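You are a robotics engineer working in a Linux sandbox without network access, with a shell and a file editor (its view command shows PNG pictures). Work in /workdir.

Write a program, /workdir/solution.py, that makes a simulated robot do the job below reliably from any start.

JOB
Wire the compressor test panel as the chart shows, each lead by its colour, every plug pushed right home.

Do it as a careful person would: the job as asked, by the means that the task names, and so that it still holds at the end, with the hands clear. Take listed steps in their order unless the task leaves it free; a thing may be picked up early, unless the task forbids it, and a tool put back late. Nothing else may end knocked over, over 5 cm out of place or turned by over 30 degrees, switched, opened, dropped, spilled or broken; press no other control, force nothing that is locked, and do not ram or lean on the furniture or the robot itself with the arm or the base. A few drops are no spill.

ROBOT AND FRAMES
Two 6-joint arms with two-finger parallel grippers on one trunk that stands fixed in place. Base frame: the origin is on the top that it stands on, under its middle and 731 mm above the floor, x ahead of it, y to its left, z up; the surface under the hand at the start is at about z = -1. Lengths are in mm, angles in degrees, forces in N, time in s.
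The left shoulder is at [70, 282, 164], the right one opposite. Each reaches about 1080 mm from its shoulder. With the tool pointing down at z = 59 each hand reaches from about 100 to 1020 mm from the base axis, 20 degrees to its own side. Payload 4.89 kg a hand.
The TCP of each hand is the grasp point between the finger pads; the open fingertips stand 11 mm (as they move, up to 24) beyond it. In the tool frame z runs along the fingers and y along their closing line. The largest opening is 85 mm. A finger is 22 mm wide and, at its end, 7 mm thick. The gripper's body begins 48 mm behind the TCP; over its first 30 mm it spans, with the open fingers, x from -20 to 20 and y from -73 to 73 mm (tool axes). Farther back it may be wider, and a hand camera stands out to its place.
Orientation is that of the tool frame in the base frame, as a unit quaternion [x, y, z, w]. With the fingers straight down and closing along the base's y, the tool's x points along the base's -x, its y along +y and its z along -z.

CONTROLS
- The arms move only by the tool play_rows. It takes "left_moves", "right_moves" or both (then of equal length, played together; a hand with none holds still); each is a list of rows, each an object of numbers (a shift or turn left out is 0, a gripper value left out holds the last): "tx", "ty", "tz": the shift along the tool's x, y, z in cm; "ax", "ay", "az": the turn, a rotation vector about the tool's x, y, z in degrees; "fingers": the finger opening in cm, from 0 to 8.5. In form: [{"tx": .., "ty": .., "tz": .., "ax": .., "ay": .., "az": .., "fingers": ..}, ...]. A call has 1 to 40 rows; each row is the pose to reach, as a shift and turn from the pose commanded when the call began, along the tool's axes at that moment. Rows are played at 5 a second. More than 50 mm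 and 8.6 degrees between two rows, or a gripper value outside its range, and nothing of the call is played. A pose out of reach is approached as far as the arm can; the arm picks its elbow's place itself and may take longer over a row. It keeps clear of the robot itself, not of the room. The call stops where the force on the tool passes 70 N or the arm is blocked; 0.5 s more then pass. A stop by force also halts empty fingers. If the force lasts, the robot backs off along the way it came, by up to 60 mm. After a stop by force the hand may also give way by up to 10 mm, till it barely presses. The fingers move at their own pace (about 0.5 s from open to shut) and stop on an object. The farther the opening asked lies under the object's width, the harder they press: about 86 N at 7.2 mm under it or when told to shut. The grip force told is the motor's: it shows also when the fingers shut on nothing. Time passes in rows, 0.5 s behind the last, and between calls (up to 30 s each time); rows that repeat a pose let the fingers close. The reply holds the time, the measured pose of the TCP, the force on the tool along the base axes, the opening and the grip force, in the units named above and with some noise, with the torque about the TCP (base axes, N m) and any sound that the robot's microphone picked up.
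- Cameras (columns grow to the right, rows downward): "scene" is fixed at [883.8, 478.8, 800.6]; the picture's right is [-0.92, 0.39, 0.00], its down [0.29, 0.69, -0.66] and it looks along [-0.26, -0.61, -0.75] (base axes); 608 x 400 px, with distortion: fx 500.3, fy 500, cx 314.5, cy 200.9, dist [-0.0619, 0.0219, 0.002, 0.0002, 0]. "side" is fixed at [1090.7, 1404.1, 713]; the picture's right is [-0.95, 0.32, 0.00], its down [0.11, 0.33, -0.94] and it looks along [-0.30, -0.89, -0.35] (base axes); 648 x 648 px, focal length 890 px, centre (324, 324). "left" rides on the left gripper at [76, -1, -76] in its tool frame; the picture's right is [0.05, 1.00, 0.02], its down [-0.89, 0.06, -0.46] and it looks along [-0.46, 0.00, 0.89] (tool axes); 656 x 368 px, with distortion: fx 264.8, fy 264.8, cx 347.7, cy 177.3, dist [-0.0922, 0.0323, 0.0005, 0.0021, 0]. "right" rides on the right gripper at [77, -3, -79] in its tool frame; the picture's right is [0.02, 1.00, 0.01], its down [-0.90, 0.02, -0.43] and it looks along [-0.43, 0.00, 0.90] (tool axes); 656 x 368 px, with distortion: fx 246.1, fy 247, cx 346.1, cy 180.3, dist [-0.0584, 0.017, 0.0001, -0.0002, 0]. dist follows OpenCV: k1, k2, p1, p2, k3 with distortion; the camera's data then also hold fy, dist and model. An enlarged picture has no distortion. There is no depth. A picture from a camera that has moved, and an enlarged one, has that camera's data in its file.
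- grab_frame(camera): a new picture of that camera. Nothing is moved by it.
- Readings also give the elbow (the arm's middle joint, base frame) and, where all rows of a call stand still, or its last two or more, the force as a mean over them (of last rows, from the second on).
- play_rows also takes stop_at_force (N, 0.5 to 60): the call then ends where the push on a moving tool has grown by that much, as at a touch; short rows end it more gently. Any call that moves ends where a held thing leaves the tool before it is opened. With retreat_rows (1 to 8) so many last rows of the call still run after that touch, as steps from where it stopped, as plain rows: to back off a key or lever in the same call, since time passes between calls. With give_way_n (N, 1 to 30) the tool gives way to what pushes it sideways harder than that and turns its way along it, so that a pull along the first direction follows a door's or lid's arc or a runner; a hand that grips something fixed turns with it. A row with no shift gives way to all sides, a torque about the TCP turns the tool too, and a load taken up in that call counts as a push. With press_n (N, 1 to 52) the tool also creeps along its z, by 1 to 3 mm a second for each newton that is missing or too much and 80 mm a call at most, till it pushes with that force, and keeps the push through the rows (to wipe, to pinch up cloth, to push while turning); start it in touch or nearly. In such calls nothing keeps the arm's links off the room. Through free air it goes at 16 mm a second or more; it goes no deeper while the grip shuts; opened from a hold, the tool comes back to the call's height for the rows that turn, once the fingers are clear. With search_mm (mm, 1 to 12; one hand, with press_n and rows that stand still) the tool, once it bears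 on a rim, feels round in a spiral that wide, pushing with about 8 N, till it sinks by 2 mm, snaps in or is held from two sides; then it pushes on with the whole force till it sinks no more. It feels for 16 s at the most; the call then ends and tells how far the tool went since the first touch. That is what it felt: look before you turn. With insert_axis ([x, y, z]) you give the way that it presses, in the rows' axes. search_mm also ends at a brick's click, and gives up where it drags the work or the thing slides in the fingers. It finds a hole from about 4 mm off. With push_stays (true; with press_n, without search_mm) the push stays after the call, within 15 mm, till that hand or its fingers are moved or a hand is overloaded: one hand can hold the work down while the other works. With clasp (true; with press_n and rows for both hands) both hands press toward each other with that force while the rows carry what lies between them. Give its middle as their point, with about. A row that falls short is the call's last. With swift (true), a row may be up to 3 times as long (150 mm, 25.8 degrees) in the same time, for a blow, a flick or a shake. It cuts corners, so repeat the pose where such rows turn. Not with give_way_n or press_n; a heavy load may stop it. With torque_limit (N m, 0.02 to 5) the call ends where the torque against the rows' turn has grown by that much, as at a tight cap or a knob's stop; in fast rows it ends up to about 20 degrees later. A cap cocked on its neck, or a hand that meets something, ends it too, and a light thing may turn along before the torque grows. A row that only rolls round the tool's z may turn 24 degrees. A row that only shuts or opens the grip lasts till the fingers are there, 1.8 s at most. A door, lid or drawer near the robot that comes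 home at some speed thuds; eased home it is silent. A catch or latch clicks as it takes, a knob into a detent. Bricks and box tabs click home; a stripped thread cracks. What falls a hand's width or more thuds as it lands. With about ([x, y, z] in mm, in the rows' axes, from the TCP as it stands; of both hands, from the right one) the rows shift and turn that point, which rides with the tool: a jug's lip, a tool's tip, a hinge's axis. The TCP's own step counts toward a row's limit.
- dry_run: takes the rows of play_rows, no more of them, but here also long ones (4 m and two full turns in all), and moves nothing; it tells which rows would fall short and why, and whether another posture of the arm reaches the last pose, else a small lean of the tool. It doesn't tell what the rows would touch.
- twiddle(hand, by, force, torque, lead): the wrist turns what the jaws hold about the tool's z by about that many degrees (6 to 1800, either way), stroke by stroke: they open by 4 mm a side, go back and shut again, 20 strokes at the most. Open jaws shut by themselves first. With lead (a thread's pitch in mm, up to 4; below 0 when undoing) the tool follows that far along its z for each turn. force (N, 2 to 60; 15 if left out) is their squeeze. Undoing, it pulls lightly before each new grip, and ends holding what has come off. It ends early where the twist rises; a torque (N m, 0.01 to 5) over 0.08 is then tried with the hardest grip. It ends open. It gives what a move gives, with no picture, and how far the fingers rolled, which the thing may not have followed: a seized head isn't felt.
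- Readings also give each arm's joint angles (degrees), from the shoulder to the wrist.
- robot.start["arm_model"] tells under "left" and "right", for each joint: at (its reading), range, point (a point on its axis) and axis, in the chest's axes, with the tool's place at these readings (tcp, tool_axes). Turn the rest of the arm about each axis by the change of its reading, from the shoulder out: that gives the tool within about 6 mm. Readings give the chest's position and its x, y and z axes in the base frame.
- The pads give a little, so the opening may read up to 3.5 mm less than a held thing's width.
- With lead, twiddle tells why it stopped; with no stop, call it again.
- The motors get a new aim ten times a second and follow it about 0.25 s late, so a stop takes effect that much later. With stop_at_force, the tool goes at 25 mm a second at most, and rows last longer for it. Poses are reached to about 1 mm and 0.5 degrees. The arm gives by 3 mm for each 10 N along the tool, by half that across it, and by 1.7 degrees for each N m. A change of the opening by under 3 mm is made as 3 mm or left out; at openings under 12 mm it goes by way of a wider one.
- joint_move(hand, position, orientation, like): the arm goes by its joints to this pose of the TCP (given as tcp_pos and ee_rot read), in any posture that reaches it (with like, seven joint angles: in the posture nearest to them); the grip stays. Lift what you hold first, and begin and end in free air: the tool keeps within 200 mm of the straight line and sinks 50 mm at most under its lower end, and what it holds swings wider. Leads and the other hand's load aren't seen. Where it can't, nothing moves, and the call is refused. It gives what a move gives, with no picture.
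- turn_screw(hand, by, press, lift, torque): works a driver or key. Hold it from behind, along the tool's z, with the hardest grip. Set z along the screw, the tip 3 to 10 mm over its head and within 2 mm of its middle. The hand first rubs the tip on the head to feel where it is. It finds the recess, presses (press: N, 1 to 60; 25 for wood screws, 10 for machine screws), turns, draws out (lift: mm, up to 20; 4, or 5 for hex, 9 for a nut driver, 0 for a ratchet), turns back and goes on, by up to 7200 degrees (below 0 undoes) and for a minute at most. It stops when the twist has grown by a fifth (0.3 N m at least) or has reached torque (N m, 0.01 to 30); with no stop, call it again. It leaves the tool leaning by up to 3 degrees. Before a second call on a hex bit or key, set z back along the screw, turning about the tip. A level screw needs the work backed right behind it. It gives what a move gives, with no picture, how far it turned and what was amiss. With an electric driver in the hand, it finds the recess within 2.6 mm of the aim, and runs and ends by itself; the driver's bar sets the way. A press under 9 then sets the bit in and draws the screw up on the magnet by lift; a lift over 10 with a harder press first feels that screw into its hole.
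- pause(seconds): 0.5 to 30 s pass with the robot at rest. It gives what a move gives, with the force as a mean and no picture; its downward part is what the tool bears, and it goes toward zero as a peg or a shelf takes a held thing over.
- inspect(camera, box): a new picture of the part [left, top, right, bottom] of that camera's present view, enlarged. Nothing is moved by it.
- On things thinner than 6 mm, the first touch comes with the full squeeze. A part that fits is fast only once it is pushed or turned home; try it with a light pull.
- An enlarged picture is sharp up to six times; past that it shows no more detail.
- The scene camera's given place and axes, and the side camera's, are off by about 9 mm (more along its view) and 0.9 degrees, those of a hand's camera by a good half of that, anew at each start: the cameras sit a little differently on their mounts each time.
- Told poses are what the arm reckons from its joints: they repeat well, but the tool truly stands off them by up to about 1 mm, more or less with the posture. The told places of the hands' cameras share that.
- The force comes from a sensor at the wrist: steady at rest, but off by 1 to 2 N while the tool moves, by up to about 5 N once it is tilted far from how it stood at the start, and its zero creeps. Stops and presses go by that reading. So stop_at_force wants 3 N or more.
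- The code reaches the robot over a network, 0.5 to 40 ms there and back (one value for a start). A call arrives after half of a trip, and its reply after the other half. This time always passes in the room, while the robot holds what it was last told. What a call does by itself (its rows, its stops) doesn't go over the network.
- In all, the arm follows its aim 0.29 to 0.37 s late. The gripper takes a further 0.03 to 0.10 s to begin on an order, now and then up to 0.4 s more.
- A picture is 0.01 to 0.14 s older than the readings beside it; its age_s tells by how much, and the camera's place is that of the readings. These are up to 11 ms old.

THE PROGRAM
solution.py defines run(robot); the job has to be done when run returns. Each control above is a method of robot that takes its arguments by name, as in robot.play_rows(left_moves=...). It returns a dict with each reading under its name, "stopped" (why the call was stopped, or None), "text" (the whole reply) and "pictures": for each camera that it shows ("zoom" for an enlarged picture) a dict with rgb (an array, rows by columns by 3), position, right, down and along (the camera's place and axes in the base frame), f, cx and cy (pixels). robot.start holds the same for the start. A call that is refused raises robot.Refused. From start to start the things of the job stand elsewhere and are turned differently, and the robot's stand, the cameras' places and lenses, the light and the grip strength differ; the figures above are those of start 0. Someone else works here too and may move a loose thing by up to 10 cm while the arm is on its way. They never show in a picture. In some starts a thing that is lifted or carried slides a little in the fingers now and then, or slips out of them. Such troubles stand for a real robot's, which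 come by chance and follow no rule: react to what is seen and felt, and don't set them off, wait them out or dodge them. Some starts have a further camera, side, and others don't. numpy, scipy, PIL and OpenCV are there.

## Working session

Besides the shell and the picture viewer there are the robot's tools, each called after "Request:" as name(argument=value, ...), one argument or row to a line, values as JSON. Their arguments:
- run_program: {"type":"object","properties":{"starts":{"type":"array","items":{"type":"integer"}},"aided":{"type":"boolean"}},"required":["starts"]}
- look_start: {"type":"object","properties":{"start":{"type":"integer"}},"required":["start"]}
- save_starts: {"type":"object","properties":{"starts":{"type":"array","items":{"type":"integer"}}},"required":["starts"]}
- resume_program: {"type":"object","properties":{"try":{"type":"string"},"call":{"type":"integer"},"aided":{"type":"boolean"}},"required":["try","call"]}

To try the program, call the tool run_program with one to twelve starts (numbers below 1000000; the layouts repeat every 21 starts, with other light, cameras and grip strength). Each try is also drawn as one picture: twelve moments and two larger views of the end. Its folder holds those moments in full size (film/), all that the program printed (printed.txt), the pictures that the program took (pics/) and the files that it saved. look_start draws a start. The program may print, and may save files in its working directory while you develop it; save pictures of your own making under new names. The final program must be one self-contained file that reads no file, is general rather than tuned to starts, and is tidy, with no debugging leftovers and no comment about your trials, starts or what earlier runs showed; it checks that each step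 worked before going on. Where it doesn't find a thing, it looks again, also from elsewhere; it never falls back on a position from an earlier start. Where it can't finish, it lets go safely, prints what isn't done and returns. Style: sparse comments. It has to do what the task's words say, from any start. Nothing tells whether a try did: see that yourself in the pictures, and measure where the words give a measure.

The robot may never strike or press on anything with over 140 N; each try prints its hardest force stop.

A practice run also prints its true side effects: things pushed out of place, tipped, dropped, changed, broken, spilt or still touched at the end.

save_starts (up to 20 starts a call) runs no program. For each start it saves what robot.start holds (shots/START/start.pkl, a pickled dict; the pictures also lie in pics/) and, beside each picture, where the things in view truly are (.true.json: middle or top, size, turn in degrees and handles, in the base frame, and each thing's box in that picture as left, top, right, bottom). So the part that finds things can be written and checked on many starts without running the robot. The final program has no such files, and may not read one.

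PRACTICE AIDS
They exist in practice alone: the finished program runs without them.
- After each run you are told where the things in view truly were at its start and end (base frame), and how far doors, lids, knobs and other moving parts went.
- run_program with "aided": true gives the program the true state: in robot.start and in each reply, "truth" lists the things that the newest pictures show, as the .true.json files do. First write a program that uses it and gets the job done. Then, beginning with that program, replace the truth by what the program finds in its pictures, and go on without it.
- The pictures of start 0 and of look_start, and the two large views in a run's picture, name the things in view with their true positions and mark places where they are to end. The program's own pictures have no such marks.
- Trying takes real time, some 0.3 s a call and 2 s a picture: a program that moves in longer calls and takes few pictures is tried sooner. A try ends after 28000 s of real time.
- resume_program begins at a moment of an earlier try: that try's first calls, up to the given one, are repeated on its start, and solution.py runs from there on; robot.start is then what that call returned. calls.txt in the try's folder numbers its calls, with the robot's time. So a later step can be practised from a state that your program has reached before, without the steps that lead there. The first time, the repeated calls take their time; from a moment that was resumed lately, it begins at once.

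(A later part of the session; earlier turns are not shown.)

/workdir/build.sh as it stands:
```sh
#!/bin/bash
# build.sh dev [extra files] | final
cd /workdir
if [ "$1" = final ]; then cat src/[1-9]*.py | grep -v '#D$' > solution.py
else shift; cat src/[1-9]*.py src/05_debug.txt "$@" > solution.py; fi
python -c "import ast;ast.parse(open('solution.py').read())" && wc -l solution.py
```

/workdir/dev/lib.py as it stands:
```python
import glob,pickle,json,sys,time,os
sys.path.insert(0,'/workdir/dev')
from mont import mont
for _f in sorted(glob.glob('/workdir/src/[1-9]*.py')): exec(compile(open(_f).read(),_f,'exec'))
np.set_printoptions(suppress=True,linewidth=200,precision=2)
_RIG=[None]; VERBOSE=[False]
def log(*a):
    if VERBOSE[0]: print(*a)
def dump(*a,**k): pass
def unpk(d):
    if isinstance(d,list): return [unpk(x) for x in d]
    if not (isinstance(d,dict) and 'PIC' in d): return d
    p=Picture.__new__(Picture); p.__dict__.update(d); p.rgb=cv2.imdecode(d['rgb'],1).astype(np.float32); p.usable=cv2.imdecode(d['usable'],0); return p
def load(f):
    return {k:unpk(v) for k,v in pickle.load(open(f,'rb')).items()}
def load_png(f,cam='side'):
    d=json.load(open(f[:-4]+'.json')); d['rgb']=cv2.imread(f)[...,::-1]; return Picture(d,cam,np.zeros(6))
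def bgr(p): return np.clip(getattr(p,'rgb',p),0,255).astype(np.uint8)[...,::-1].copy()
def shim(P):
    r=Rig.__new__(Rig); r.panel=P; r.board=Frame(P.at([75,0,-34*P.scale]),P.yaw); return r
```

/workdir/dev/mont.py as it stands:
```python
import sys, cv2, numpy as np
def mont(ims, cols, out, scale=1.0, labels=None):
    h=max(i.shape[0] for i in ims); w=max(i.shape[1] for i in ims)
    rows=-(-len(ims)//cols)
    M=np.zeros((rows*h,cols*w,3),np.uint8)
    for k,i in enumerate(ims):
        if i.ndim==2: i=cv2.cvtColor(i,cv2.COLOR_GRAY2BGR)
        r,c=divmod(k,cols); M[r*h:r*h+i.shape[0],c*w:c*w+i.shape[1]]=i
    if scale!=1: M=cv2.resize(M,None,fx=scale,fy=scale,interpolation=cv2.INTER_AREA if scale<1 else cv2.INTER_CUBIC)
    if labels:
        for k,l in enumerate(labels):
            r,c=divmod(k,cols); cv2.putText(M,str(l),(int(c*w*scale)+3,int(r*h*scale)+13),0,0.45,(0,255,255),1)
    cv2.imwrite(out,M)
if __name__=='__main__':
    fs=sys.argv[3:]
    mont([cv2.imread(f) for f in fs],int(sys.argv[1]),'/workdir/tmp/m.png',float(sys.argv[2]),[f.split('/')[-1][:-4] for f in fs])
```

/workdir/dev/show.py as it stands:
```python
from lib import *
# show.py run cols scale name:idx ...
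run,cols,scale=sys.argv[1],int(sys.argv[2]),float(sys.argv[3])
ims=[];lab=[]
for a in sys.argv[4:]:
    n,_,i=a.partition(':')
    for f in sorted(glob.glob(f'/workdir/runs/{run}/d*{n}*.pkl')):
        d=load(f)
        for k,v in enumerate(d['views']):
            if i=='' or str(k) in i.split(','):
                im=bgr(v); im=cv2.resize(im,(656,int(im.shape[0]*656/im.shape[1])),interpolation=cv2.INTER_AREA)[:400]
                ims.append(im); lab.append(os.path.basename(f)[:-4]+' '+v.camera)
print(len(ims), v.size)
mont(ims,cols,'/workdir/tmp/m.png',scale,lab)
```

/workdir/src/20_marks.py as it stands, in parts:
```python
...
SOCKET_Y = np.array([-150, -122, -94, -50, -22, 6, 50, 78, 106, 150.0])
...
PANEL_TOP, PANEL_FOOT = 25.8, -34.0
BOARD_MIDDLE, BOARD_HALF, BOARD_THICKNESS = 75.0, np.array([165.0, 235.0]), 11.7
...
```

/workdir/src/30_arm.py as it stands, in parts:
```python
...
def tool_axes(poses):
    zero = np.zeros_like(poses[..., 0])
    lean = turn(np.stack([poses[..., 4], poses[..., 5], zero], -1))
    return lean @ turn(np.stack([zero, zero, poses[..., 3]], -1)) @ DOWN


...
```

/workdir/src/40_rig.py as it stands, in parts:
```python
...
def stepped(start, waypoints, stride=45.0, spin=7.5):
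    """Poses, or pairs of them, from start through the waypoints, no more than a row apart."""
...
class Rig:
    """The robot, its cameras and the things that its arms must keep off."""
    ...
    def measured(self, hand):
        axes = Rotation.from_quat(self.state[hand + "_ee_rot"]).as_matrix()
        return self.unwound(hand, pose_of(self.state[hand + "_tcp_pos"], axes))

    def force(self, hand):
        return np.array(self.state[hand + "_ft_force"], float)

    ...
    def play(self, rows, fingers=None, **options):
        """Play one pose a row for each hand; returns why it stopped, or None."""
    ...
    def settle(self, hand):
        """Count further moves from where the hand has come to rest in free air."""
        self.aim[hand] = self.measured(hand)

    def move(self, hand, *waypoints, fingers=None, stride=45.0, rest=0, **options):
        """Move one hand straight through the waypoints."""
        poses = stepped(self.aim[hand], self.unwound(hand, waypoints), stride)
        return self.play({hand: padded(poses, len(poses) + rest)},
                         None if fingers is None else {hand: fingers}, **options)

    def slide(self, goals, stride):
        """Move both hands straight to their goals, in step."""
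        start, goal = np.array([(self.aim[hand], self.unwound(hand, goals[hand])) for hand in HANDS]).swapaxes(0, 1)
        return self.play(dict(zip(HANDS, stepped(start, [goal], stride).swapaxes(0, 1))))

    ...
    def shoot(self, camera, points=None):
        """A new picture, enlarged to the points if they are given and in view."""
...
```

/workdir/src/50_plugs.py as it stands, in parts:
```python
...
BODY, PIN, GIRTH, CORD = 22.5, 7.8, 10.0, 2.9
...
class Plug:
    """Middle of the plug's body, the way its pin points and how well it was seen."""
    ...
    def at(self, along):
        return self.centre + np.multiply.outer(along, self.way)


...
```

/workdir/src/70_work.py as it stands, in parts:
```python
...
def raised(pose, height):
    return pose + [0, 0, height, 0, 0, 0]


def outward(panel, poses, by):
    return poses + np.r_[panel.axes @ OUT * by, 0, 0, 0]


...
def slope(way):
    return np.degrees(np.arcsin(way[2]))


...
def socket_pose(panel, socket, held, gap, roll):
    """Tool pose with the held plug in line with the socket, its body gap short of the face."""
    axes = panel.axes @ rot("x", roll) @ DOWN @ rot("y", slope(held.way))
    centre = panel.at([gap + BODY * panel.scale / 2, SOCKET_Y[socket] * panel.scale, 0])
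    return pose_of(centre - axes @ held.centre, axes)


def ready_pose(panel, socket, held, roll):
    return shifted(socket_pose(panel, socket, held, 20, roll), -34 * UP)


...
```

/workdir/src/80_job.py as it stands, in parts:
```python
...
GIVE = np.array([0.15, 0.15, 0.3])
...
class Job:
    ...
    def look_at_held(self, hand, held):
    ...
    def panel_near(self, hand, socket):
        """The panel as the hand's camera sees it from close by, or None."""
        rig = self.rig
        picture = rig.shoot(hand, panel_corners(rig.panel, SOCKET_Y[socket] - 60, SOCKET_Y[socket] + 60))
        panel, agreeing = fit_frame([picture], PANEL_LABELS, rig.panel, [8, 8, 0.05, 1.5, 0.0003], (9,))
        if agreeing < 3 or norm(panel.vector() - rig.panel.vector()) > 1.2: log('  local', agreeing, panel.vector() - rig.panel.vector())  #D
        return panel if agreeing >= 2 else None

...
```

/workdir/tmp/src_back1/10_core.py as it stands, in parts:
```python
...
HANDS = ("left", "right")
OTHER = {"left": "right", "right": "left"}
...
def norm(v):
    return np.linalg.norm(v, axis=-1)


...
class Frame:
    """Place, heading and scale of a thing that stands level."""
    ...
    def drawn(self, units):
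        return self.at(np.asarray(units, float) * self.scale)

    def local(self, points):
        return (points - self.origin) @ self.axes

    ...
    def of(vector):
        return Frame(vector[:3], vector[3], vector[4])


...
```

```bash
cd /workdir && ls shots | tr '\n' ' '; sed -n 1,60p src/30_arm.py; grep -n "def held_plug" -A28 src/50_plugs.py; grep -n "def seated_plug" -A22 src/50_plugs.py; sed -n 1,32p src/50_plugs.py
```

```text
0 1 10 11 12 13 14 15 16 17 18 19 2 21 22 23 24 25 26 27 28 29 3 30 31 32 33 34 35 36 37 38 39 4 40 5 6 7 8 9 

# ------------------------------------------------------------ arm geometry
# A pose is (x, y, z, yaw, lean about base x, lean about base y).

FINGER_BALLS = np.array([(0, side * y, z, radius) for side in (-1, 1) for y, z, radius in
                         ((7, 12, 15), (9, -8, 16), (20, -30, 21), (43, -62, 24), (12, -70, 30))], float)
HAND_BALLS = np.array([(85, 0, -103, 25), (52, 0, -118, 15), (-42, 0, -103, 26), (0, 0, -120, 43),
                       (0, 0, -155, 43), (0, 0, -190, 43), (0, 0, -228, 45), (0, 0, -262, 45),
                       *FINGER_BALLS])


def tool_axes(poses):
    zero = np.zeros_like(poses[..., 0])
    lean = turn(np.stack([poses[..., 4], poses[..., 5], zero], -1))
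    return lean @ turn(np.stack([zero, zero, poses[..., 3]], -1)) @ DOWN


def pose_of(position, axes):
    pivot = np.cross(-UP, axes[..., 2])
    lean = unit(pivot) * np.degrees(np.arctan2(norm(pivot), -axes[..., 2, 2]))[..., None]
    spin = turn(-lean) @ axes @ DOWN
    yaw = np.degrees(np.arctan2(spin[..., 1, :1], spin[..., 0, :1]))
    return np.concatenate([position, yaw, lean[..., :2]], -1)


class Arm:
    """Where the links are for given tool poses, elbow up and wrist forward."""

    def __init__(self, hand, start):
        model = start["arm_model"][hand]
        points = np.array(model["point"], float)
        self.side = SIDE[hand]
        inward = -self.side * np.array(model["axis"][1])
        offsets = (points - points[0]) @ inward
        flat = points - offsets[:, None] * inward
        self.base = points[0] + start["chest position"]
        self.shoulder_in, self.forearm_in, self.wrist_in = offsets[[1, 3, 5]]
        self.upper, self.fore = norm(flat[3] - flat[1]), norm(flat[4] - flat[3])
        self.link, self.tool = np.abs(np.array(model["axis"][5:7]) @ (model["tcp"] - points[5]))

    def posture(self, poses):
        """Ball centres and radii, whether each pose is in reach, and the wrist's roll."""
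        axes = tool_axes(poses)
        pointing = axes[:, :, 2]
        wrist = poses[:, :3] - self.tool * pointing
        out = wrist - self.base
        radius = np.maximum(norm(out[:, :2]), self.wrist_in + 1)
        heading = np.arctan2(out[:, 1], out[:, 0]) + self.side * np.arcsin(self.wrist_in / radius)
        ahead = np.stack([np.cos(heading), np.sin(heading), 0 * heading], 1)
        leftward = np.cross(UP, ahead)
        inward = -self.side * leftward
        hinge = np.cross(pointing, leftward)
        second = wrist - self.link * unit(hinge)
        first = second - (self.wrist_in - self.forearm_in) * inward
        run, rise = np.sum((first - self.base) * ahead, 1), first[:, 2] - self.base[2]
        span = np.hypot(run, rise)
        bend = (self.upper ** 2 + span ** 2 - self.fore ** 2) / (2 * self.upper * span)
        raised = np.arctan2(rise, run) + np.arccos(np.clip(bend, -1, 1))
        upper = self.upper * (np.cos(raised)[:, None] * ahead + np.sin(raised)[:, None] * UP)
270:def held_plug(view, pose, held):
271-    """The plug between the fingers, in the tool's frame, as the hand's own camera sees it."""
272-    axes = tool_axes(pose)
273-    sight = unit((view.eye - pose[:3]) @ axes - held.centre)
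274-    normal = np.cross(held.way, ACROSS)
275-
276-    def plugs(v):
277-        return (held.centre + v[:, :3] @ [np.cross(ACROSS, sight), ACROSS, sight],
278-                unit(held.way + v[:, 3:] @ [ACROSS, normal]))
279-
280-    def score(v, soft=False):
281-        centres, ways = plugs(v)
282-        doubt = np.sum((v / (8, 1.5, 4, 0.06, 0.5)) ** 2, 1)
283-        return agreement([view], pose[:3] + centres @ axes.T, ways @ axes.T, soft, HELD) - 0.02 * doubt
284-
285-    trials = np.array([(x, y, 0, 0, tilt) for x in np.arange(-12, 12.1, 0.75) for y in (-0.7, 0, 0.7)
286-                       for tilt in np.arange(-0.6, 0.61, 0.1)])
287-    values, _ = climb(score, trials[score(trials, True).argmax()], (0.6, 0.4, 1.5, 0.02, 0.06), 7)
288-    centres, ways = plugs(values[None])
289-    likeness = view.likeness(Plug(None, pose[:3] + axes @ centres[0], axes @ ways[0]), HELD)
290-    unsure_depth = values[2] * 9 / (9 + values[2] ** 2 + values[0] ** 2)
291-    centre = centres[0] - unsure_depth * sight
292-    return Plug(held.colour, centre * [1, 0, 1], unit(ways[0] * [1, 0, 1]), likeness)
253:def seated_plug(views, panel, socket):
254-    """What the views show of a plug in this socket, and the gap between its body and the face."""
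255-    def plugs(v):
256-        ways = unit(np.c_[-np.ones(len(v)), v[:, 3:]])
257-        noses = v[:, :3] + ACROSS * SOCKET_Y[socket] * panel.scale
258-        return panel.at(noses - ways * BODY * panel.scale / 2), ways @ panel.axes.T
259-
260-    def score(v):
261-        return agreement(views, *plugs(v)) - 0.01 * np.sum((v / (6, 0.7, 0.4, 0.06, 0.06)) ** 2, 1)
262-
263-    trials = np.array([(gap, y, 0, 0, 0) for gap in np.arange(-1, 10, 0.4) for y in (-0.7, 0, 0.7)])
264-    views = [view for view in views if view.shows(plugs(trials)[0][0])] or views
265-    values, _ = climb(score, trials[score(trials).argmax()], (0.7, 0.4, 0.3, 0.03, 0.03), 4)
266-    centres, ways = plugs(values[None])
267-    return judge(Plug(None, centres[0], ways[0]), views), values[0]
268-
269-
270-def held_plug(view, pose, held):
271-    """The plug between the fingers, in the tool's frame, as the hand's own camera sees it."""
272-    axes = tool_axes(pose)
273-    sight = unit((view.eye - pose[:3]) @ axes - held.centre)
274-    normal = np.cross(held.way, ACROSS)
275-


# ---------------------------------------------------------------- the plugs

BODY, PIN, GIRTH, CORD = 22.5, 7.8, 10.0, 2.9
OPPONENT = np.array([[0.33, 0.34, 0.33], [1.1, -1.1, 0], [0.35, 0.35, -0.7]], np.float32)
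HUES = {"red": (0.93, 0.37, 0.36), "yellow": (0.0, 1.0, 0.22), "blue": (-0.45, -0.9, 0.21)}


class Outline:
    """Mirrored strokes, as points along the plug's axis, across it and away from the eye."""

    def __init__(self, *strokes):
        strokes = [np.multiply(stroke, (1, side, 1)) for stroke in strokes for side in (-1, 1)]
        self.ends = np.concatenate([np.repeat(stroke, 2, 0)[1:-1] for stroke in strokes])
        self.parts = np.repeat(range(len(strokes)), [len(stroke) - 1 for stroke in strokes])

    def seen(self, project, eye, centres, ways, scale):
        """Middles and doubled directions of the pieces in a picture, for each plug."""
        sight = eye - centres
        across = unit(np.cross(ways, sight))
        behind = np.cross(ways, across) * np.sign(np.sum(ways * sight, -1, keepdims=True))
        ends = project(centres[:, None] + self.ends * scale @ np.stack([ways, across, behind], 1))
        x, y = unit(ends[:, 1::2] - ends[:, ::2]).transpose(2, 0, 1)
        return (ends[:, 1::2] + ends[:, ::2]) / 2, np.stack([x * x - y * y, 2 * x * y], -1)


def arc(along, radius, angles):
    return [(along, radius * np.cos(a), radius * np.sin(a)) for a in np.radians(angles)]


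def flank(start, end, pieces):
```

```bash
cd /workdir
cat > dev/mk_resume.py <<'EOF'
# mk_resume.py run dumpname -> tmp/resume_data.py
from lib import *
run,name=sys.argv[1:3]
d=pickle.load(open(glob.glob(f'/workdir/runs/{run}/{name}*.pkl')[0],'rb'))
fix={}
for f in sorted(glob.glob(f'/workdir/runs/{run}/d00[12]*.pkl')):
    e=pickle.load(open(f,'rb'))
    for v in e.get('views',[]): fix[v['camera']]=v['fix'].tolist()
    if 'survey' in f: first=e['panel'].tolist()
s=pickle.load(open('/workdir/shots/7/start.pkl','rb'))
tolist=lambda x: {k:tolist(v) for k,v in x.items()} if isinstance(x,dict) else np.asarray(x).tolist() if not isinstance(x,(str,set)) else x
D=dict(fix=fix,first=first,arm_model=tolist(s['arm_model']),**{k:tolist(v) for k,v in d.items() if k not in('views',)})
open('/workdir/tmp/resume_data.py','w').write('\nD = %r\n'%D+'''
class _R:
    def __init__(s, robot):
        s.r = robot
        s.start = dict(robot.start, arm_model=D['arm_model'], pictures={c: robot.grab_frame(camera=c)['pictures'][c] for c in ('scene', 'left', 'right')})
    def __getattr__(s, k): return getattr(s.r, k)
def resumed(robot):
    rig = Rig(_R(robot))
    for c, f in D['fix'].items(): rig.fix[c][:] = f
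    rig.panel, rig.chart, P = Frame.of(D['panel']), Frame.of(D['chart']), Frame.of(D['first'])
    rig.board = Frame(P.at([BOARD_MIDDLE, 0, PANEL_FOOT * P.scale]), P.yaw)
    rig.aim = {h: np.array(D['aim'][h]) for h in HANDS}
    job = Job.__new__(Job); job.rig, job.scale, job.home, job.half_in, job.misses = rig, P.scale, set(), {}, Counter()
    job.wiring = ['black', 'red', 'yellow', 'black', 'red', 'blue', 'yellow', 'blue', 'white', 'white']
    return rig, job
''')
print({k:v for k,v in D.items() if k!='arm_model'})
EOF
cd dev && python mk_resume.py 027_start49 d008 && cat > main_jam.py <<'EOF'

def run(robot):
    rig, job = resumed(robot)
    hand, other, socket = D['hand'], OTHER[D['hand']], 4
    held = Plug(D['held']['colour'], np.array(D['held']['centre']), np.array(D['held']['way']))
    roll = min((-10, 0, 10, 20, 30, 40), key=lambda r: norm(ready_pose(rig.panel, socket, held, r) - rig.aim[hand]))
    held, panel = job.look_at_held(hand, held), job.panel_near(hand, socket)
    far, near, home = (socket_pose(panel, socket, held, gap, roll) for gap in (17, PIN * job.scale + 4, 0))
    rig.move(hand, far, near, stride=20, rest=2)
    rig.settle(hand)
    A = panel.axes; F0, M0 = rig.force(hand), np.array(rig.state[hand + '_moment'])
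    back, rest = rig.aim[other], rig.measured(other)
    mouth = panel.drawn([0, SOCKET_Y[socket], 0])
    log('roll', roll, 'zero', F0, M0, held.centre, slope(held.way))
    def go(squeeze, y, z, brace, tag=''):
        rig.slide({hand: home + np.r_[A @ [2.5 - squeeze, y, z], 0, 0, 0], other: outward(panel, back, brace)}, 2.5)
        here = rig.measured(hand); F = rig.force(hand) - F0
        M = (np.array(rig.state[hand + '_moment']) - M0) * 1000 + np.cross(here[:3] - mouth, F)
        c = panel.local(here[:3] + tool_axes(here) @ held.centre) - panel.local(mouth) - [BODY * job.scale / 2, 0, 0]
        t = [(p['centre'], p['yaw'], p['tilt']) for p in rig.state.get('truth') or [] if 'plug' in p['name'] and norm(p['centre'] - mouth) < 30]
        log(tag, 'sq %.1f y %.1f z %.1f' % (squeeze, y, z), 'c', c, 'F', F @ A, 'M', (M @ A).round(), 'B', rig.force(other) @ A[:, 0], (rest - rig.measured(other))[:3] @ A[:, 0], t)
        return F @ A, M @ A, c
    go(0, 0, 0, 1)
    for sq in (0, 6):
        for z in (0, -1, -2, -3, -4, -2, 0, 1, 2, 3, 1, -1): go(sq, 0, z, 1 + 0.6 * sq, 'z')
        for y in (-1, -2, -1, 0, 1, 2, 1, 0): go(sq, y, -1, 1 + 0.6 * sq, 'y')
    sq, y, z = 6, 0, -1
    for k in range(12):
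        F, M, c = go(sq, y, z, 1 + 0.6 * sq, 'null')
        if rig.sounds or F[0] > 48: break
        sq, y, z = sq + 1.5, y + 0.15 * F[1], z + 0.3 * F[2]
EOF
cd .. && ./build.sh dev tmp/resume_data.py dev/main_jam.py
```

```text
{'fix': {'left': [1.991461958856989, 0.982009147178662, -2.3006366296158913, 0.04508785089376245, 0.1461005908696578, 0.28573277602691455], 'right': [-0.873203483744644, 1.198218779757337, -2.563871008187727, -0.1407498974198105, 0.37229583539883243, -0.24929178930054724]}, 'first': [442.87094178574256, -61.20019134752905, 43.071432747271345, 12.956451366622527, 1.1339450809484122], 'held': {'colour': 'red', 'centre': [4.253370743355371, -0.0, 21.551002115578008], 'way': [0.9890844540811948, 0.0, 0.1473497291986135], 'score': 0.0}, 'hand': 'right', 'panel': [443.0475438971108, -61.363647007368165, 43.12728398853909, 12.934014524388216, 1.1337317519364905], 'chart': [141.97044841919845, -47.32202489818117, 257.8507693254067, 15.4386930791122, 1.0004726861987379], 'aim': {'left': [382.28444794919125, -82.15341442872605, 66.68886104963677, 42.93401452438822, -27.448224527054062, -14.51189065257962], 'right': [498.7106631603609, -102.03764944844855, 90.16796489977878, 15.20829577872667, 27.03176495690346, 15.309742946059343]}, 'time': 163.5, 'measured': {'left': [381.6, -82.2, 67.0, 42.8085890790973, -27.122441022086377, -14.367750499506569], 'right': [498.5, -101.9, 90.6, 15.149986526423104, 27.19701094972894, 15.433545007856653]}}
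2051 solution.py
```

Request:
resume_program(
  try="027_start49",
  call=81,
  aided=true,
)

```text
start 49: the program ran to its end; ended at 207 s after 54 calls; force stops 0; side effects: test panel is still touched; panel red lead b is still touched; picture: runs/028_start49/film.png
truly, at the start (base frame, mm): black test lead middle [585.0, 82.0, 7.0]; black bullet plug middle [531.0, 25.0, 10.0], turned 66.0 degrees; black bullet plug middle [471.0, 91.0, 10.0], turned 84.0 degrees; red test lead middle [658.0, -213.0, 8.0]; red bullet plug middle [576.0, -220.0, 10.0], turned 96.0 degrees; red bullet plug middle [562.0, -249.0, 10.0], turned 100.0 degrees; yellow test lead middle [576.0, 111.0, 7.0]; yellow bullet plug middle [499.0, 64.0, 10.0], turned 94.0 degrees; yellow bullet plug middle [475.0, 165.0, 10.0], turned 54.0 degrees; blue test lead middle [608.0, -134.0, 7.0]; blue bullet plug middle [511.0, -196.0, 10.0], turned 120.0 degrees; blue bullet plug middle [547.0, -138.0, 10.0], turned 166.0 degrees; white test lead middle [602.0, -69.0, 8.0]; white bullet plug middle [504.0, -105.0, 10.0], turned 117.0 degrees; white bullet plug middle [512.0, -46.0, 10.0], turned 96.0 degrees; blue shirt middle [438.0, -556.0, 39.0], its own corners (two of the hem, then the upper outer ends) [[409.0, -466.0, -1.0], [459.0, -562.0, -3.0], [295.0, -507.0, 8.0], [481.0, -475.0, -3.0]], the middle of its top edge [432.0, -671.0, 0.0], 12% lying open
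truly, at the end (base frame, mm): black test lead middle [585.0, 82.0, 7.0]; black bullet plug middle [530.0, 24.0, 10.0], turned 69.0 degrees; black bullet plug middle [471.0, 91.0, 10.0], turned 87.0 degrees; red test lead middle [583.0, -50.0, 19.0]; red bullet plug middle [576.0, -134.0, 10.0], turned 123.0 degrees; red bullet plug middle [460.0, -83.0, 43.0], turned 104.0 degrees; yellow test lead middle [576.0, 112.0, 7.0]; yellow bullet plug middle [499.0, 64.0, 10.0], turned 95.0 degrees; yellow bullet plug middle [475.0, 164.0, 10.0], turned 56.0 degrees; blue test lead middle [526.0, 401.0, -5.0]; blue bullet plug middle [449.0, 351.0, -2.0], turned 95.0 degrees; blue bullet plug middle [419.0, 406.0, -1.0], turned 111.0 degrees; white test lead middle [540.0, 308.0, -4.0]; white bullet plug middle [442.0, 297.0, -1.0], turned 97.0 degrees; white bullet plug middle [477.0, 250.0, -2.0], turned 142.0 degrees; compressor test panel middle [407.0, -69.0, 37.0], turned 102.0 degrees
```

```bash
cd /workdir && cut -d' ' -f3- runs/028_start49/log.txt | cut -c1-200
```

```text
  held 0.75 [0.1  0.   0.95] -2.16 [15 27 15]
roll 30 zero [0.  0.2 1. ] [-0.09 -0.1   0.03] [ 4.35  0.   22.5 ] 6.31
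 sq 0.0 y 0.0 z 0.0 c [ 5.42 -0.25  0.31] F [11.65  1.14 -3.2 ] M [ 11. -23. -32.] B -2.61 -0.8 [([467.0, -81.0, 43.0], 103.0, 89)]
z sq 0.0 y 0.0 z 0.0 c [ 5.28 -0.23  0.32] F [11.72  1.02 -3.3 ] M [ 43. -26. -44.] B -3.02 -0.8 [([467.0, -81.0, 43.0], 103.0, 88)]
z sq 0.0 y 0.0 z -1.0 c [ 5.25 -0.28  0.25] F [ 8.71 -0.04 -0.8 ] M [ 41. -35. -43.] B -3.27 -0.78 [([467.0, -81.0, 43.0], 103.0, 89)]
z sq 0.0 y 0.0 z -2.0 c [ 5.28 -0.3   0.18] F [10.21  1.57  1.9 ] M [ 52. -28. -46.] B -3.17 -0.8 [([467.0, -81.0, 43.0], 103.0, 89)]
z sq 0.0 y 0.0 z -3.0 c [ 5.25 -0.32  0.02] F [ 7.69 -0.01  5.  ] M [ 58. -14. -53.] B -3.17 -0.8 [([467.0, -81.0, 43.0], 103.0, 89)]
z sq 0.0 y 0.0 z -4.0 c [ 5.25 -0.62 -0.16] F [ 6.84 -0.13  8.2 ] M [ 66.  -8. -53.] B -3.25 -0.8 [([467.0, -81.0, 42.0], 103.0, 89)]
z sq 0.0 y 0.0 z -2.0 c [ 5.2  -0.51 -0.08] F [7.91 0.04 3.4 ] M [ 66. -10. -28.] B -3.46 -0.78 [([467.0, -81.0, 42.0], 103.0, 89)]
z sq 0.0 y 0.0 z 0.0 c [ 5.21 -0.59  0.13] F [ 8.69 -0.14 -2.5 ] M [ 56. -24. -23.] B -3.31 -0.8 [([467.0, -81.0, 43.0], 103.0, 89)]
z sq 0.0 y 0.0 z 1.0 c [ 5.16 -0.57  0.22] F [ 8.63 -0.84 -4.7 ] M [ 66.  -5. -22.] B -3.82 -0.8 [([467.0, -81.0, 43.0], 103.0, 89)]
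z sq 0.0 y 0.0 z 2.0 c [ 5.43 -0.65  0.27] F [10.08 -0.76 -9.2 ] M [ 99. -34. -33.] B -2.48 -0.8 [([467.0, -81.0, 43.0], 103.0, 89)]
z sq 0.0 y 0.0 z 3.0 c [ 5.11 -0.72  0.75] F [  9.28  -0.68 -10.4 ] M [ 47. -76. -39.] B -3.54 -0.61 [([467.0, -81.0, 43.0], 103.0, 88)]
z sq 0.0 y 0.0 z 1.0 c [ 5.37 -0.75  0.28] F [ 8.87 -0.69 -4.8 ] M [ 63. -98. -74.] B -2.77 -0.8 [([467.0, -81.0, 43.0], 103.0, 88)]
z sq 0.0 y 0.0 z -1.0 c [ 5.26 -0.7   0.25] F [ 8.38 -0.58 -0.7 ] M [ 75. -70. -37.] B -3.38 -0.8 [([467.0, -81.0, 43.0], 103.0, 89)]
y sq 0.0 y -1.0 z -1.0 c [ 5.3  -0.85  0.25] F [10.21  1.57 -1.  ] M [ 66. -85. -61.] B -3.34 -0.8 [([467.0, -82.0, 43.0], 103.0, 88)]
y sq 0.0 y -2.0 z -1.0 c [ 5.25 -0.89  0.28] F [ 8.78  3.84 -0.7 ] M [ 76. -92. -81.] B -3.41 -0.8 [([467.0, -82.0, 43.0], 103.0, 89)]
y sq 0.0 y -1.0 z -1.0 c [ 5.25 -0.89  0.28] F [ 8.99  3.9  -0.7 ] M [ 62. -54. -57.] B -3.05 -0.8 [([467.0, -82.0, 43.0], 103.0, 89)]
y sq 0.0 y 0.0 z -1.0 c [ 5.21 -0.85  0.27] F [ 8.1 -0.  -0.2] M [ 63. -68. -54.] B -2.9 -0.78 [([467.0, -82.0, 43.0], 103.0, 89)]
y sq 0.0 y 1.0 z -1.0 c [ 5.17 -0.78  0.23] F [ 9.66 -2.62 -1.  ] M [ 94. -53. -41.] B -2.9 -0.8 [([467.0, -82.0, 43.0], 103.0, 89)]
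y sq 0.0 y 2.0 z -1.0 c [ 5.19 -0.68  0.29] F [ 9.47 -6.57 -0.9 ] M [ 55. -22.  -2.] B -3.08 -0.8 [([467.0, -81.0, 43.0], 103.0, 89)]
y sq 0.0 y 1.0 z -1.0 c [ 5.25 -0.66  0.22] F [ 7.48 -4.99 -0.6 ] M [ 62. -68. -57.] B -3.35 -0.8 [([467.0, -81.0, 43.0], 103.0, 89)]
y sq 0.0 y 0.0 z -1.0 c [ 5.14 -0.77  0.25] F [ 8.14 -0.73 -0.5 ] M [ 44. -41. -33.] B -3.53 -0.8 [([467.0, -82.0, 43.0], 103.0, 89)]
z sq 6.0 y 0.0 z 0.0 c [ 3.24 -0.83  0.64] F [21.95 -0.91 -3.6 ] M [ 30. -23. -11.] B -12.88 -0.82 [([465.0, -82.0, 43.0], 104.0, 88)]
z sq 6.0 y 0.0 z -1.0 c [ 1.21 -0.64  0.56] F [16.2  -0.93 -2.8 ] M [ 27.   2. -12.] B -13.0 -0.82 [([463.0, -82.0, 43.0], 103.0, 88)]
z sq 6.0 y 0.0 z -2.0 c [ 1.06 -0.64  0.52] F [15.35  1.62  0.4 ] M [ -4. -13. -29.] B -13.03 -0.82 [([463.0, -83.0, 43.0], 103.0, 88)]
z sq 6.0 y 0.0 z -3.0 c [ 0.97 -0.62  0.32] F [16.16 -0.2   2.6 ] M [ 18.   5. -16.] B -13.39 -0.73 [([463.0, -83.0, 43.0], 103.0, 88)]
z sq 6.0 y 0.0 z -4.0 c [ 0.79 -0.61  0.18] F [11.79 -0.03  6.3 ] M [ 1. 62.  6.] B -13.55 -0.63 [([463.0, -83.0, 43.0], 103.0, 89)]
z sq 6.0 y 0.0 z -2.0 c [ 0.78 -0.63  0.32] F [14.36 -2.25  1.7 ] M [18. 81. 31.] B -13.49 -0.63 [([463.0, -83.0, 43.0], 103.0, 89)]
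z sq 6.0 y 0.0 z 0.0 c [ 0.71 -0.66  0.39] F [13.96 -0.42 -4.2 ] M [30. 13. -7.] B -13.52 -0.63 [([463.0, -83.0, 43.0], 103.0, 89)]
z sq 6.0 y 0.0 z 1.0 c [ 0.66 -0.66  0.46] F [14.88 -0.42 -7.1 ] M [38. 23.  3.] B -13.61 -0.63 [([463.0, -83.0, 43.0], 103.0, 88)]
z sq 6.0 y 0.0 z 2.0 c [ 0.65 -0.61  0.55] F [ 16.02  -0.38 -10.2 ] M [31. 15.  7.] B -13.76 -0.63 [([462.0, -83.0, 43.0], 103.0, 88)]
z sq 6.0 y 0.0 z 3.0 c [ 0.72 -0.76  0.63] F [ 16.68  -0.63 -12.7 ] M [43. 23. 22.] B -13.59 -0.53 [([462.0, -83.0, 43.0], 104.0, 88)]
z sq 6.0 y 0.0 z 1.0 c [ 0.67 -0.77  0.64] F [15.29 -0.41 -7.4 ] M [-22. -17.  10.] B -14.11 -0.53 [([462.0, -83.0, 43.0], 104.0, 88)]
z sq 6.0 y 0.0 z -1.0 c [ 0.6  -0.72  0.59] F [13.66 -0.35 -1.8 ] M [-7. 15. 12.] B -14.16 -0.53 [([462.0, -83.0, 43.0], 103.0, 88)]
y sq 6.0 y -1.0 z -1.0 c [ 0.5  -0.86  0.6 ] F [16.15  1.54 -1.8 ] M [-2. 23. 11.] B -13.93 -0.53 [([462.0, -83.0, 43.0], 103.0, 88)]
y sq 6.0 y -2.0 z -1.0 c [ 0.6  -0.93  0.52] F [14.67  4.04 -1.8 ] M [17. 18.  5.] B -14.07 -0.53 [([462.0, -83.0, 43.0], 103.0, 88)]
y sq 6.0 y -1.0 z -1.0 c [ 0.56 -0.88  0.56] F [14.62  3.84 -1.7 ] M [ 29.  13. -10.] B -14.2 -0.53 [([462.0, -83.0, 43.0], 103.0, 88)]
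y sq 6.0 y 0.0 z -1.0 c [ 0.46 -0.86  0.51] F [13.51 -0.11 -1.6 ] M [41. 25. -2.] B -14.22 -0.43 [([462.0, -83.0, 43.0], 103.0, 88)]
y sq 6.0 y 1.0 z -1.0 c [ 0.51 -0.81  0.57] F [15.24 -2.45 -1.7 ] M [23. 46. 30.] B -13.76 -0.43 [([462.0, -83.0, 43.0], 103.0, 88)]
y sq 6.0 y 2.0 z -1.0 c [ 0.4  -0.67  0.55] F [14.18 -6.62 -2.1 ] M [58. 34. 33.] B -14.21 -0.43 [([462.0, -83.0, 43.0], 104.0, 88)]
y sq 6.0 y 1.0 z -1.0 c [ 0.35 -0.68  0.46] F [12.33 -4.87 -1.6 ] M [-9.  3. 36.] B -14.42 -0.43 [([462.0, -83.0, 43.0], 104.0, 88)]
y sq 6.0 y 0.0 z -1.0 c [ 0.37 -0.79  0.49] F [13.46 -0.82 -1.6 ] M [-1. 47. 31.] B -14.56 -0.34 [([462.0, -83.0, 43.0], 103.0, 88)]
null sq 6.0 y 0.0 z -1.0 c [ 0.37 -0.79  0.49] F [13.14 -0.85 -1.5 ] M [25. 22. 17.] B -14.22 -0.34 [([462.0, -83.0, 43.0], 103.0, 88)]
null sq 7.5 y -0.1 z -1.4 c [ 0.31 -0.81  0.5 ] F [17.33 -0.47  0.3 ] M [ 4. 57. 25.] B -16.53 -0.36 [([462.0, -83.0, 43.0], 103.0, 88)]
null sq 9.0 y -0.2 z -1.4 c [ 0.18 -0.83  0.59] F [21.72 -0.55 -0.6 ] M [29. 36. 16.] B -20.37 -0.46 [([462.0, -83.0, 43.0], 103.0, 88)]
null sq 10.5 y -0.3 z -1.5 c [ 0.26 -1.03  0.54] F [25.77 -0.35 -2.2 ] M [34. 16. 13.] B -20.38 -0.46 [([462.0, -83.0, 43.0], 104.0, 88)]
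null sq 12.0 y -0.3 z -2.2 c [ 0.   -1.05  0.43] F [27.79  1.76 -0.3 ] M [19.  5. 18.] B -24.54 -0.36 [([462.0, -83.0, 43.0], 104.0, 88)]
null sq 13.5 y -0.1 z -2.3 c [-0.04 -1.07  0.6 ] F [33.75 -0.42 -1.7 ] M [ 41. -11. -19.] B -28.05 -0.36 [([462.0, -83.0, 43.0], 104.0, 87)]
  :: heard: snap
null sq 15.0 y -0.1 z -2.8 c [-1.81 -0.98  0.61] F [31.06  1.73  1.1 ] M [-33.  28. -17.] B -30.28 -0.4 [([460.0, -83.0, 43.0], 104.0, 87)]
```

```bash
cd /workdir
grep -n "BLOCK_\|PANEL_TOP\|PANEL_FOOT" src/*.py | head -20; sed -n 78,129p src/30_arm.py; ls runs/027_start49/film
```

```text
src/20_marks.py:10:BLOCK_Y = np.array([-122, -22, 78, 150.0])
src/20_marks.py:11:BLOCK_HALF, BLOCK_DEPTH = (43, 43, 43, 15), (41, 41, 61, 41)
src/20_marks.py:12:PANEL_TOP, PANEL_FOOT = 25.8, -34.0
src/20_marks.py:89:    names = zip(BLOCKS, BLOCK_Y - 0.2, itertools.repeat(-24.1),
src/20_marks.py:95:    return [Mark(lettering(text) * (1 if y < -80 else -1), (x, y, PANEL_TOP), OUT, w, h)
src/20_marks.py:102:    names = zip(BLOCKS, BLOCK_Y * CHART_PITCH, itertools.repeat(62.2),
src/30_arm.py:110:    return panel.scale * np.min([box_distance(drawn, (-depth, y - half, -60), (0, y + half, PANEL_TOP))
src/30_arm.py:111:                                 for y, half, depth in zip(BLOCK_Y, BLOCK_HALF, BLOCK_DEPTH)], 0)
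src/40_rig.py:82:        height = balls[..., 2] - self.panel.drawn(UP * PANEL_FOOT)[2]
src/60_setup.py:20:    return panel.drawn([(x, y, z) for x, z in ((-40, PANEL_TOP), (5, -12)) for y in (low, high)])
src/60_setup.py:165:            rig.board = Frame(rig.panel.at([BOARD_MIDDLE, 0, PANEL_FOOT * rig.panel.scale]), rig.panel.yaw)
src/70_work.py:80:    foremost = np.where((fingers + places[:, None])[..., 2] < PANEL_TOP * panel.scale + 2, fingers[..., 0], -np.inf)
src/70_work.py:83:    block = np.abs(BLOCK_Y - SOCKET_Y[socket]).argmin()
src/70_work.py:84:    places[:, 0] = -BLOCK_DEPTH[block] * panel.scale - foremost.max(1)
src/70_work.py:85:    fits = ((np.abs(SOCKET_Y[socket] + aside - BLOCK_Y[block]) < BLOCK_HALF[block] - 6)
        sideways = axes[:, :, 1]
        roll = np.degrees(np.arctan2(-np.sum(sideways * hinge, 1), np.sum(sideways * leftward, 1)))
        reachable = ((span > 170) & (span < self.upper + self.fore - 16) & (norm(hinge) > 0.5)
                     & (radius > self.wrist_in + 90) & (raised < np.radians(140)))
        return np.concatenate(balls, 1), radii, reachable, roll


def finger_outline(opening):
    """Points on the fingers and their links, in the tool's frame."""
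    heights, points = (0, 6, 12, 40, 47, 92), []
    for height in np.linspace(0, 92, 20):
        half = opening / 2 + np.interp(height, heights, (7, 7, 14, 14, 29, 55))
        for y in np.linspace(-half, half, 5):
            x = 11 if height < 40 else 17.5 if height > 62 and abs(y) < 26 else 13.5
            points += [(x, y, FINGERTIP - height), (-x, y, FINGERTIP - height)]
    return np.array(points)


def finger_soles(opening):
    """Points on the sides of the fingers that meet things on the way down, tips first."""
    profile = ((0.5, 0), (2.7, 0), (4.9, 0), (7, 0), (9.5, 8), (12, 10), (14, 12),
               (4, 25), (14, 25), (4, 40), (14, 40), (21, 44), (29, 47))
    return np.array([(x, side * (opening / 2 + y), FINGERTIP - height) for y, height in profile
                     for x in np.linspace(-11, 11, 7) for side in (-1, 1)])


def box_distance(points, low, high):
    return norm(np.maximum(np.maximum(np.subtract(low, points), points - np.array(high)), 0))


def panel_distance(points, panel):
    drawn = panel.local(points) / panel.scale
    return panel.scale * np.min([box_distance(drawn, (-depth, y - half, -60), (0, y + half, PANEL_TOP))
                                 for y, half, depth in zip(BLOCK_Y, BLOCK_HALF, BLOCK_DEPTH)], 0)


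def bin_distance(points, panel):
    """Distance from the ground to the right of the panel, where a bin stands."""
    return box_distance(panel.local(points), (-150, -620, -60), (25, -350, 70))


def mast_distance(points):
    """Distance from the leaning mast that stands between the arms."""
    return np.min([box_distance((points - [3, 0, 80]) @ rot("y", -13), (-40, -18, -80), (16, 18, 550)),
                   box_distance(points, (-100, -70, 0), (45, 70, 85)),
                   box_distance(points, (-150, 0, 100), (-55, 130, 260))], 0)


def chart_distance(points, chart):
    sheet = chart.local(points) @ np.stack([CHART_DOWN, ACROSS, np.cross(CHART_DOWN, ACROSS)], 1)
    size = np.array([CHART_LENGTH, CHART_HALF, 0]) * chart.scale
    return box_distance(sheet, (0, -size[1], -4), size)
00_0s.png
01_52s.png
02_79s.png
03_123s.png
04_163s.png
05_215s.png
06_296s.png
07_422s.png
08_554s.png
09_728s.png
10_908s.png
11_1100s.png
```

```bash
cd /workdir && python - <<'EOF'
import glob,json,re
fs=sorted(glob.glob('runs/027_start49/pics/*.png'),key=lambda f:int(f.split('/')[-1].split('_')[0]))
print(len(fs), [f.split('/')[-1] for f in fs[:12]])
EOF
grep -n " 62[0-9]\.[0-9] s\| 52[0-9]\.[0-9] s" runs/027_start49/calls.txt; cat runs/027_start49/pics/300_*.json | head -c 900
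```

```text
267 ['000_scene.png', '000_left.png', '000_right.png', '000_side.png', '001_zoom.png', '002_zoom.png', '004_left.png', '005_right.png', '006_zoom.png', '008_zoom.png', '009_zoom.png', '010_zoom.png']
257:257 524.9 s play_rows
258:258 524.9 s inspect
259:259 525.0 s inspect
260:260 526.5 s play_rows
261:261 528.8 s play_rows
300:300 623.5 s play_rows
301:301 625.5 s play_rows
302:302 626.8 s play_rows
303:303 627.8 s play_rows
304:304 628.9 s play_rows
305:305 629.9 s play_rows
{"position": [469.9, 189.6, 333.4], "right": [-0.1311, 0.9796, -0.1524], "down": [0.9754, 0.1549, 0.157], "along": [0.1774, -0.1281, -0.9757], "f": 431.1, "cx": 118.4, "cy": 251.1, "age_s": 0.047}
```

```bash
cd /workdir && cat > dev/main_look.py <<'EOF'

def run(robot):
    rig, job = resumed(robot)
    vs = [rig.shoot('left')]
    rig.play({'left': stepped(rig.aim['left'], [raised(outward(rig.panel, rig.aim['left'], -8), 10), raised(outward(rig.panel, rig.aim['left'], -8), 50)]),
              'right': stepped(rig.aim['right'], [rig.aim['right'] + [30, -200, 100, 0, 0, 0]])})
    vs.append(rig.shoot('left'))
    rig.move('left', rig.aim['left'] + np.r_[rig.panel.axes @ [0, -50, 0], -30, 0, 0], rest=2)
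    vs.append(rig.shoot('left'))
    vs.append(rig.shoot('left', rig.panel.drawn([(-41, y, z) for y in (-120, -20) for z in (-30, 30)])))
    dump('look', views=vs)
EOF
./build.sh dev tmp/resume_data.py dev/main_look.py
```

```text
2031 solution.py
```

Request:
resume_program(
  try="027_start49",
  call=81,
  aided=true,
)

```text
start 49: the program ran to its end; ended at 167 s after 9 calls; force stops 0; side effects: panel red lead b is still touched; picture: runs/029_start49/film.png
truly, at the start (base frame, mm): black test lead middle [585.0, 82.0, 7.0]; black bullet plug middle [531.0, 25.0, 10.0], turned 66.0 degrees; black bullet plug middle [471.0, 91.0, 10.0], turned 84.0 degrees; red test lead middle [658.0, -213.0, 8.0]; red bullet plug middle [576.0, -220.0, 10.0], turned 96.0 degrees; red bullet plug middle [562.0, -249.0, 10.0], turned 100.0 degrees; yellow test lead middle [576.0, 111.0, 7.0]; yellow bullet plug middle [499.0, 64.0, 10.0], turned 94.0 degrees; yellow bullet plug middle [475.0, 165.0, 10.0], turned 54.0 degrees; blue test lead middle [608.0, -134.0, 7.0]; blue bullet plug middle [511.0, -196.0, 10.0], turned 120.0 degrees; blue bullet plug middle [547.0, -138.0, 10.0], turned 166.0 degrees; white test lead middle [602.0, -69.0, 8.0]; white bullet plug middle [504.0, -105.0, 10.0], turned 117.0 degrees; white bullet plug middle [512.0, -46.0, 10.0], turned 96.0 degrees; blue shirt middle [438.0, -556.0, 39.0], its own corners (two of the hem, then the upper outer ends) [[409.0, -466.0, -1.0], [459.0, -562.0, -3.0], [295.0, -507.0, 8.0], [481.0, -475.0, -3.0]], the middle of its top edge [432.0, -671.0, 0.0], 12% lying open
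truly, at the end (base frame, mm): black test lead middle [585.0, 82.0, 7.0]; black bullet plug middle [531.0, 25.0, 10.0], turned 66.0 degrees; black bullet plug middle [471.0, 91.0, 10.0], turned 84.0 degrees; red test lead middle [615.0, -263.0, 89.0]; red bullet plug middle [590.0, -179.0, 10.0], turned -175.0 degrees; red bullet plug middle [519.0, -294.0, 171.0], turned 102.0 degrees; yellow test lead middle [576.0, 111.0, 7.0]; yellow bullet plug middle [499.0, 64.0, 10.0], turned 94.0 degrees; yellow bullet plug middle [475.0, 165.0, 10.0], turned 54.0 degrees; blue test lead middle [526.0, 401.0, -5.0]; blue bullet plug middle [449.0, 351.0, -2.0], turned 95.0 degrees; blue bullet plug middle [419.0, 406.0, -1.0], turned 111.0 degrees; white test lead middle [540.0, 308.0, -4.0]; white bullet plug middle [442.0, 297.0, -1.0], turned 97.0 degrees; white bullet plug middle [477.0, 250.0, -2.0], turned 142.0 degrees; compressor test panel middle [408.0, -69.0, 38.0], turned 103.0 degrees
```

```bash
cd /workdir/dev && python show.py 029_start49 2 1 look
```

```text
4 [656 373]
```

View /workdir/tmp/m.png

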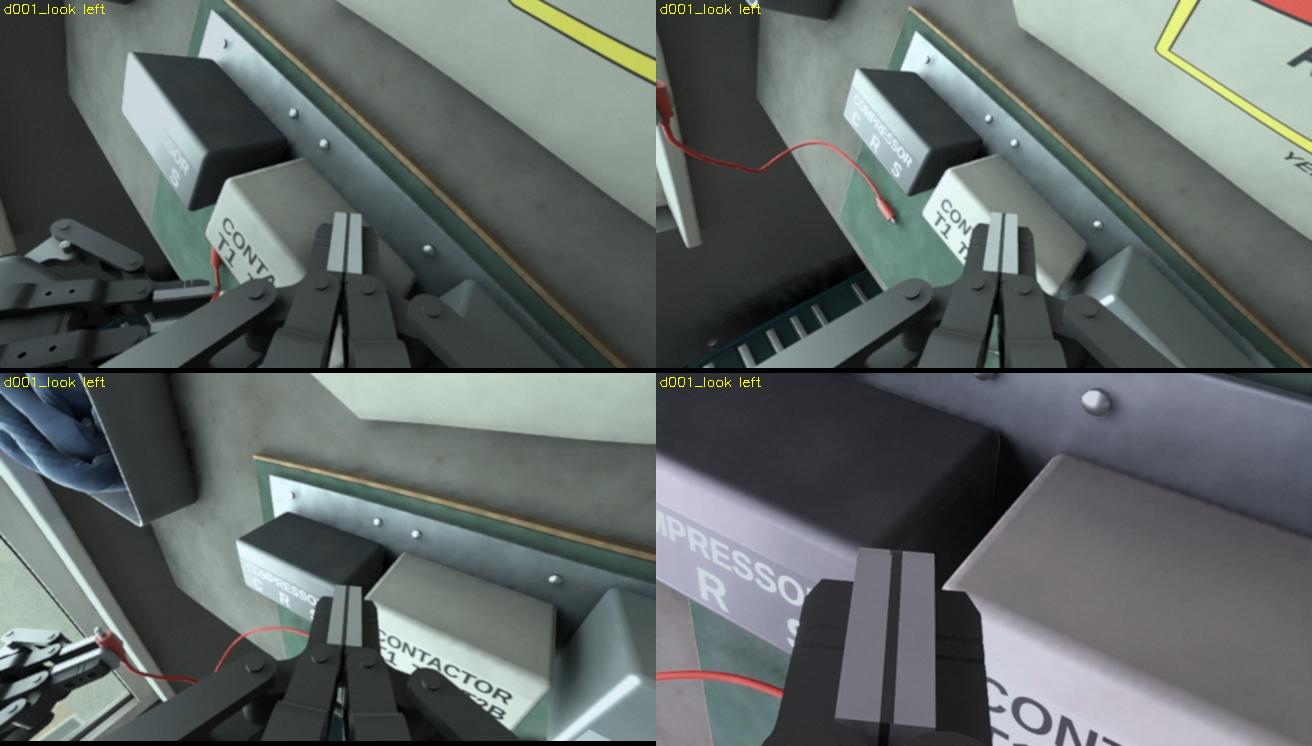

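```bash
cd /workdir/dev && python show.py 027_start56 4 0.5 missed blocked; cut -c1-170 ../runs/027_start56/log.txt | grep -v "  held \|  way \| push \| close " | sed -n 98,135p
```

```text
14 [608 397]
577.4 1647   grasp 653 black left 3 -210.0 -210.0 [  84 -205  -30] 0 plug 325.73 [-65  -7  -3] 38.41
583.4 1660   shut 19.34 [ 0.1 -0.7  1.5]
587.5 1670 FAILED the fingers did not get hold of the black lead
591.2 1679   seat R red 0.64 -1.01
591.2 1685 loose bla0.59(86,-206,-33,-28)
591.2 1686   grasp 767 black right 3 -210.0 -210.0 [  86 -206  -33] 32 plug 207.21 [-22  11  27] 23.83
601.5 1704   grasp 774 black right 3 -210.0 -210.0 [  87 -206  -31] 32 plug 293.28 [-9  3 21] 27.96
608.3 1714   :: stopped in row 11 (right hand): the force on the tool changed by as much as was asked; the commanded pose now lies on the row's line, as far along as the 
608.3 1714   landed [ 0.17 -1.42  6.39 -0.13 -0.16  0.06] [-1.4 -1.8  4.1] 27.9
611.2 1721 FAILED the fingers did not get hold of the black lead
614.7 1733 loose bla0.61(86,-205,-31,-26)
614.7 1733   grasp 895 black right None -340.0 -290.0 [ 131 -227  -23] 0 cable 83.85 [-30  -4  -7] 15.05
624.2 1747   grasp 815 black right None -340.0 -290.0 [ 118 -221  -34] 0 cable 73.28 [-3  0  0] 23.06
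631.0 1763   shut 10.05 [-1.4  0.1  4.1]
635.2 1772 FAILED the fingers did not get hold of the black lead
638.6 1784 loose bla0.65(87,-205,-33,-27)
638.6 1784   grasp 815 black right 3 -210.0 -210.0 [  87 -205  -33] 32 plug 282.67 [-70  27   9] 38.41
648.6 1799   grasp 865 black right 3 -210.0 -210.0 [  87 -205  -32] 32 plug 383.77 [-70  23   8] 38.41
655.8 1815   shut 10.3 [-0.5 -2.3  6.8]
655.8 1815   hoist -205 -205 23 False [[0, 0], [0, 0], [0, 0], [0, 0], [0, 0], [0, 0]]
673.4 1906   back [-0.2   0.66 -0.01] [-1.85  0.78  0.1 ] [-33   8 -16]
673.4 1908   cannot 9.63 [ 3.24 -0.   28.64] 70.69 44.86
678.5 1937   :: stopped in row 3 (right hand): the force on the tool changed by as much as was asked; the commanded pose now lies on the row's line, as far along as the t
678.5 1937   laid [  98.77 -210.    -12.46] 10.46 12.3
684.6 1955 loose bla0.63(76,-209,-31,10)
684.6 1956   grasp 715 black left 3 -210.0 -210.0 [  76 -209  -31] 0 plug 330.22 [  6   2 -21] 19.95
695.1 1972   grasp 670 black left 3 -210.0 -210.0 [  77 -208  -27] 0 plug 343.2 [  7   2 -21] 19.95
700.1 1981   :: stopped in row 11 (left hand): the force on the tool changed by as much as was asked; the commanded pose now lies on the row's line, as far along as the t
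700.1 1981   landed [ 0.47 -0.25  7.77 -0.12 -0.16 -0.01] [ 0.9 -0.1  2.8] 20.1
703.0 1989 FAILED the fingers did not get hold of the black lead
706.7 2002 loose bla0.65(76,-209,-30,9)
706.7 2002   grasp 851 black right None -340.0 -290.0 [ 122 -201  -11] 0 cable 56.57 [  5   2 -22] 15.05
716.2 2018   grasp 780 black right None -340.0 -290.0 [ 144 -203  -34] 0 cable 37.99 [-2  0  0] 13.65
722.6 2031   :: stopped in row 11 (right hand): the force on the tool changed by as much as was asked; the commanded pose now lies on the row's line, as far along as the 
722.6 2031   landed [ 0.27  0.56  3.43  0.1  -0.23 -0.22] [-0.7 -1.   2.1] 14.1
723.6 2037   shut 1.76 [-0.4 -0.8  0.4]
723.6 2037   hoist -209 -209 67 True [[0, 0], [0, 0], [0, 0], [0, 0], [0, 0], [0, 0]]
749.3 2129   laid [ 152.81 -290.    -24.  ] 0.1 2.1
```

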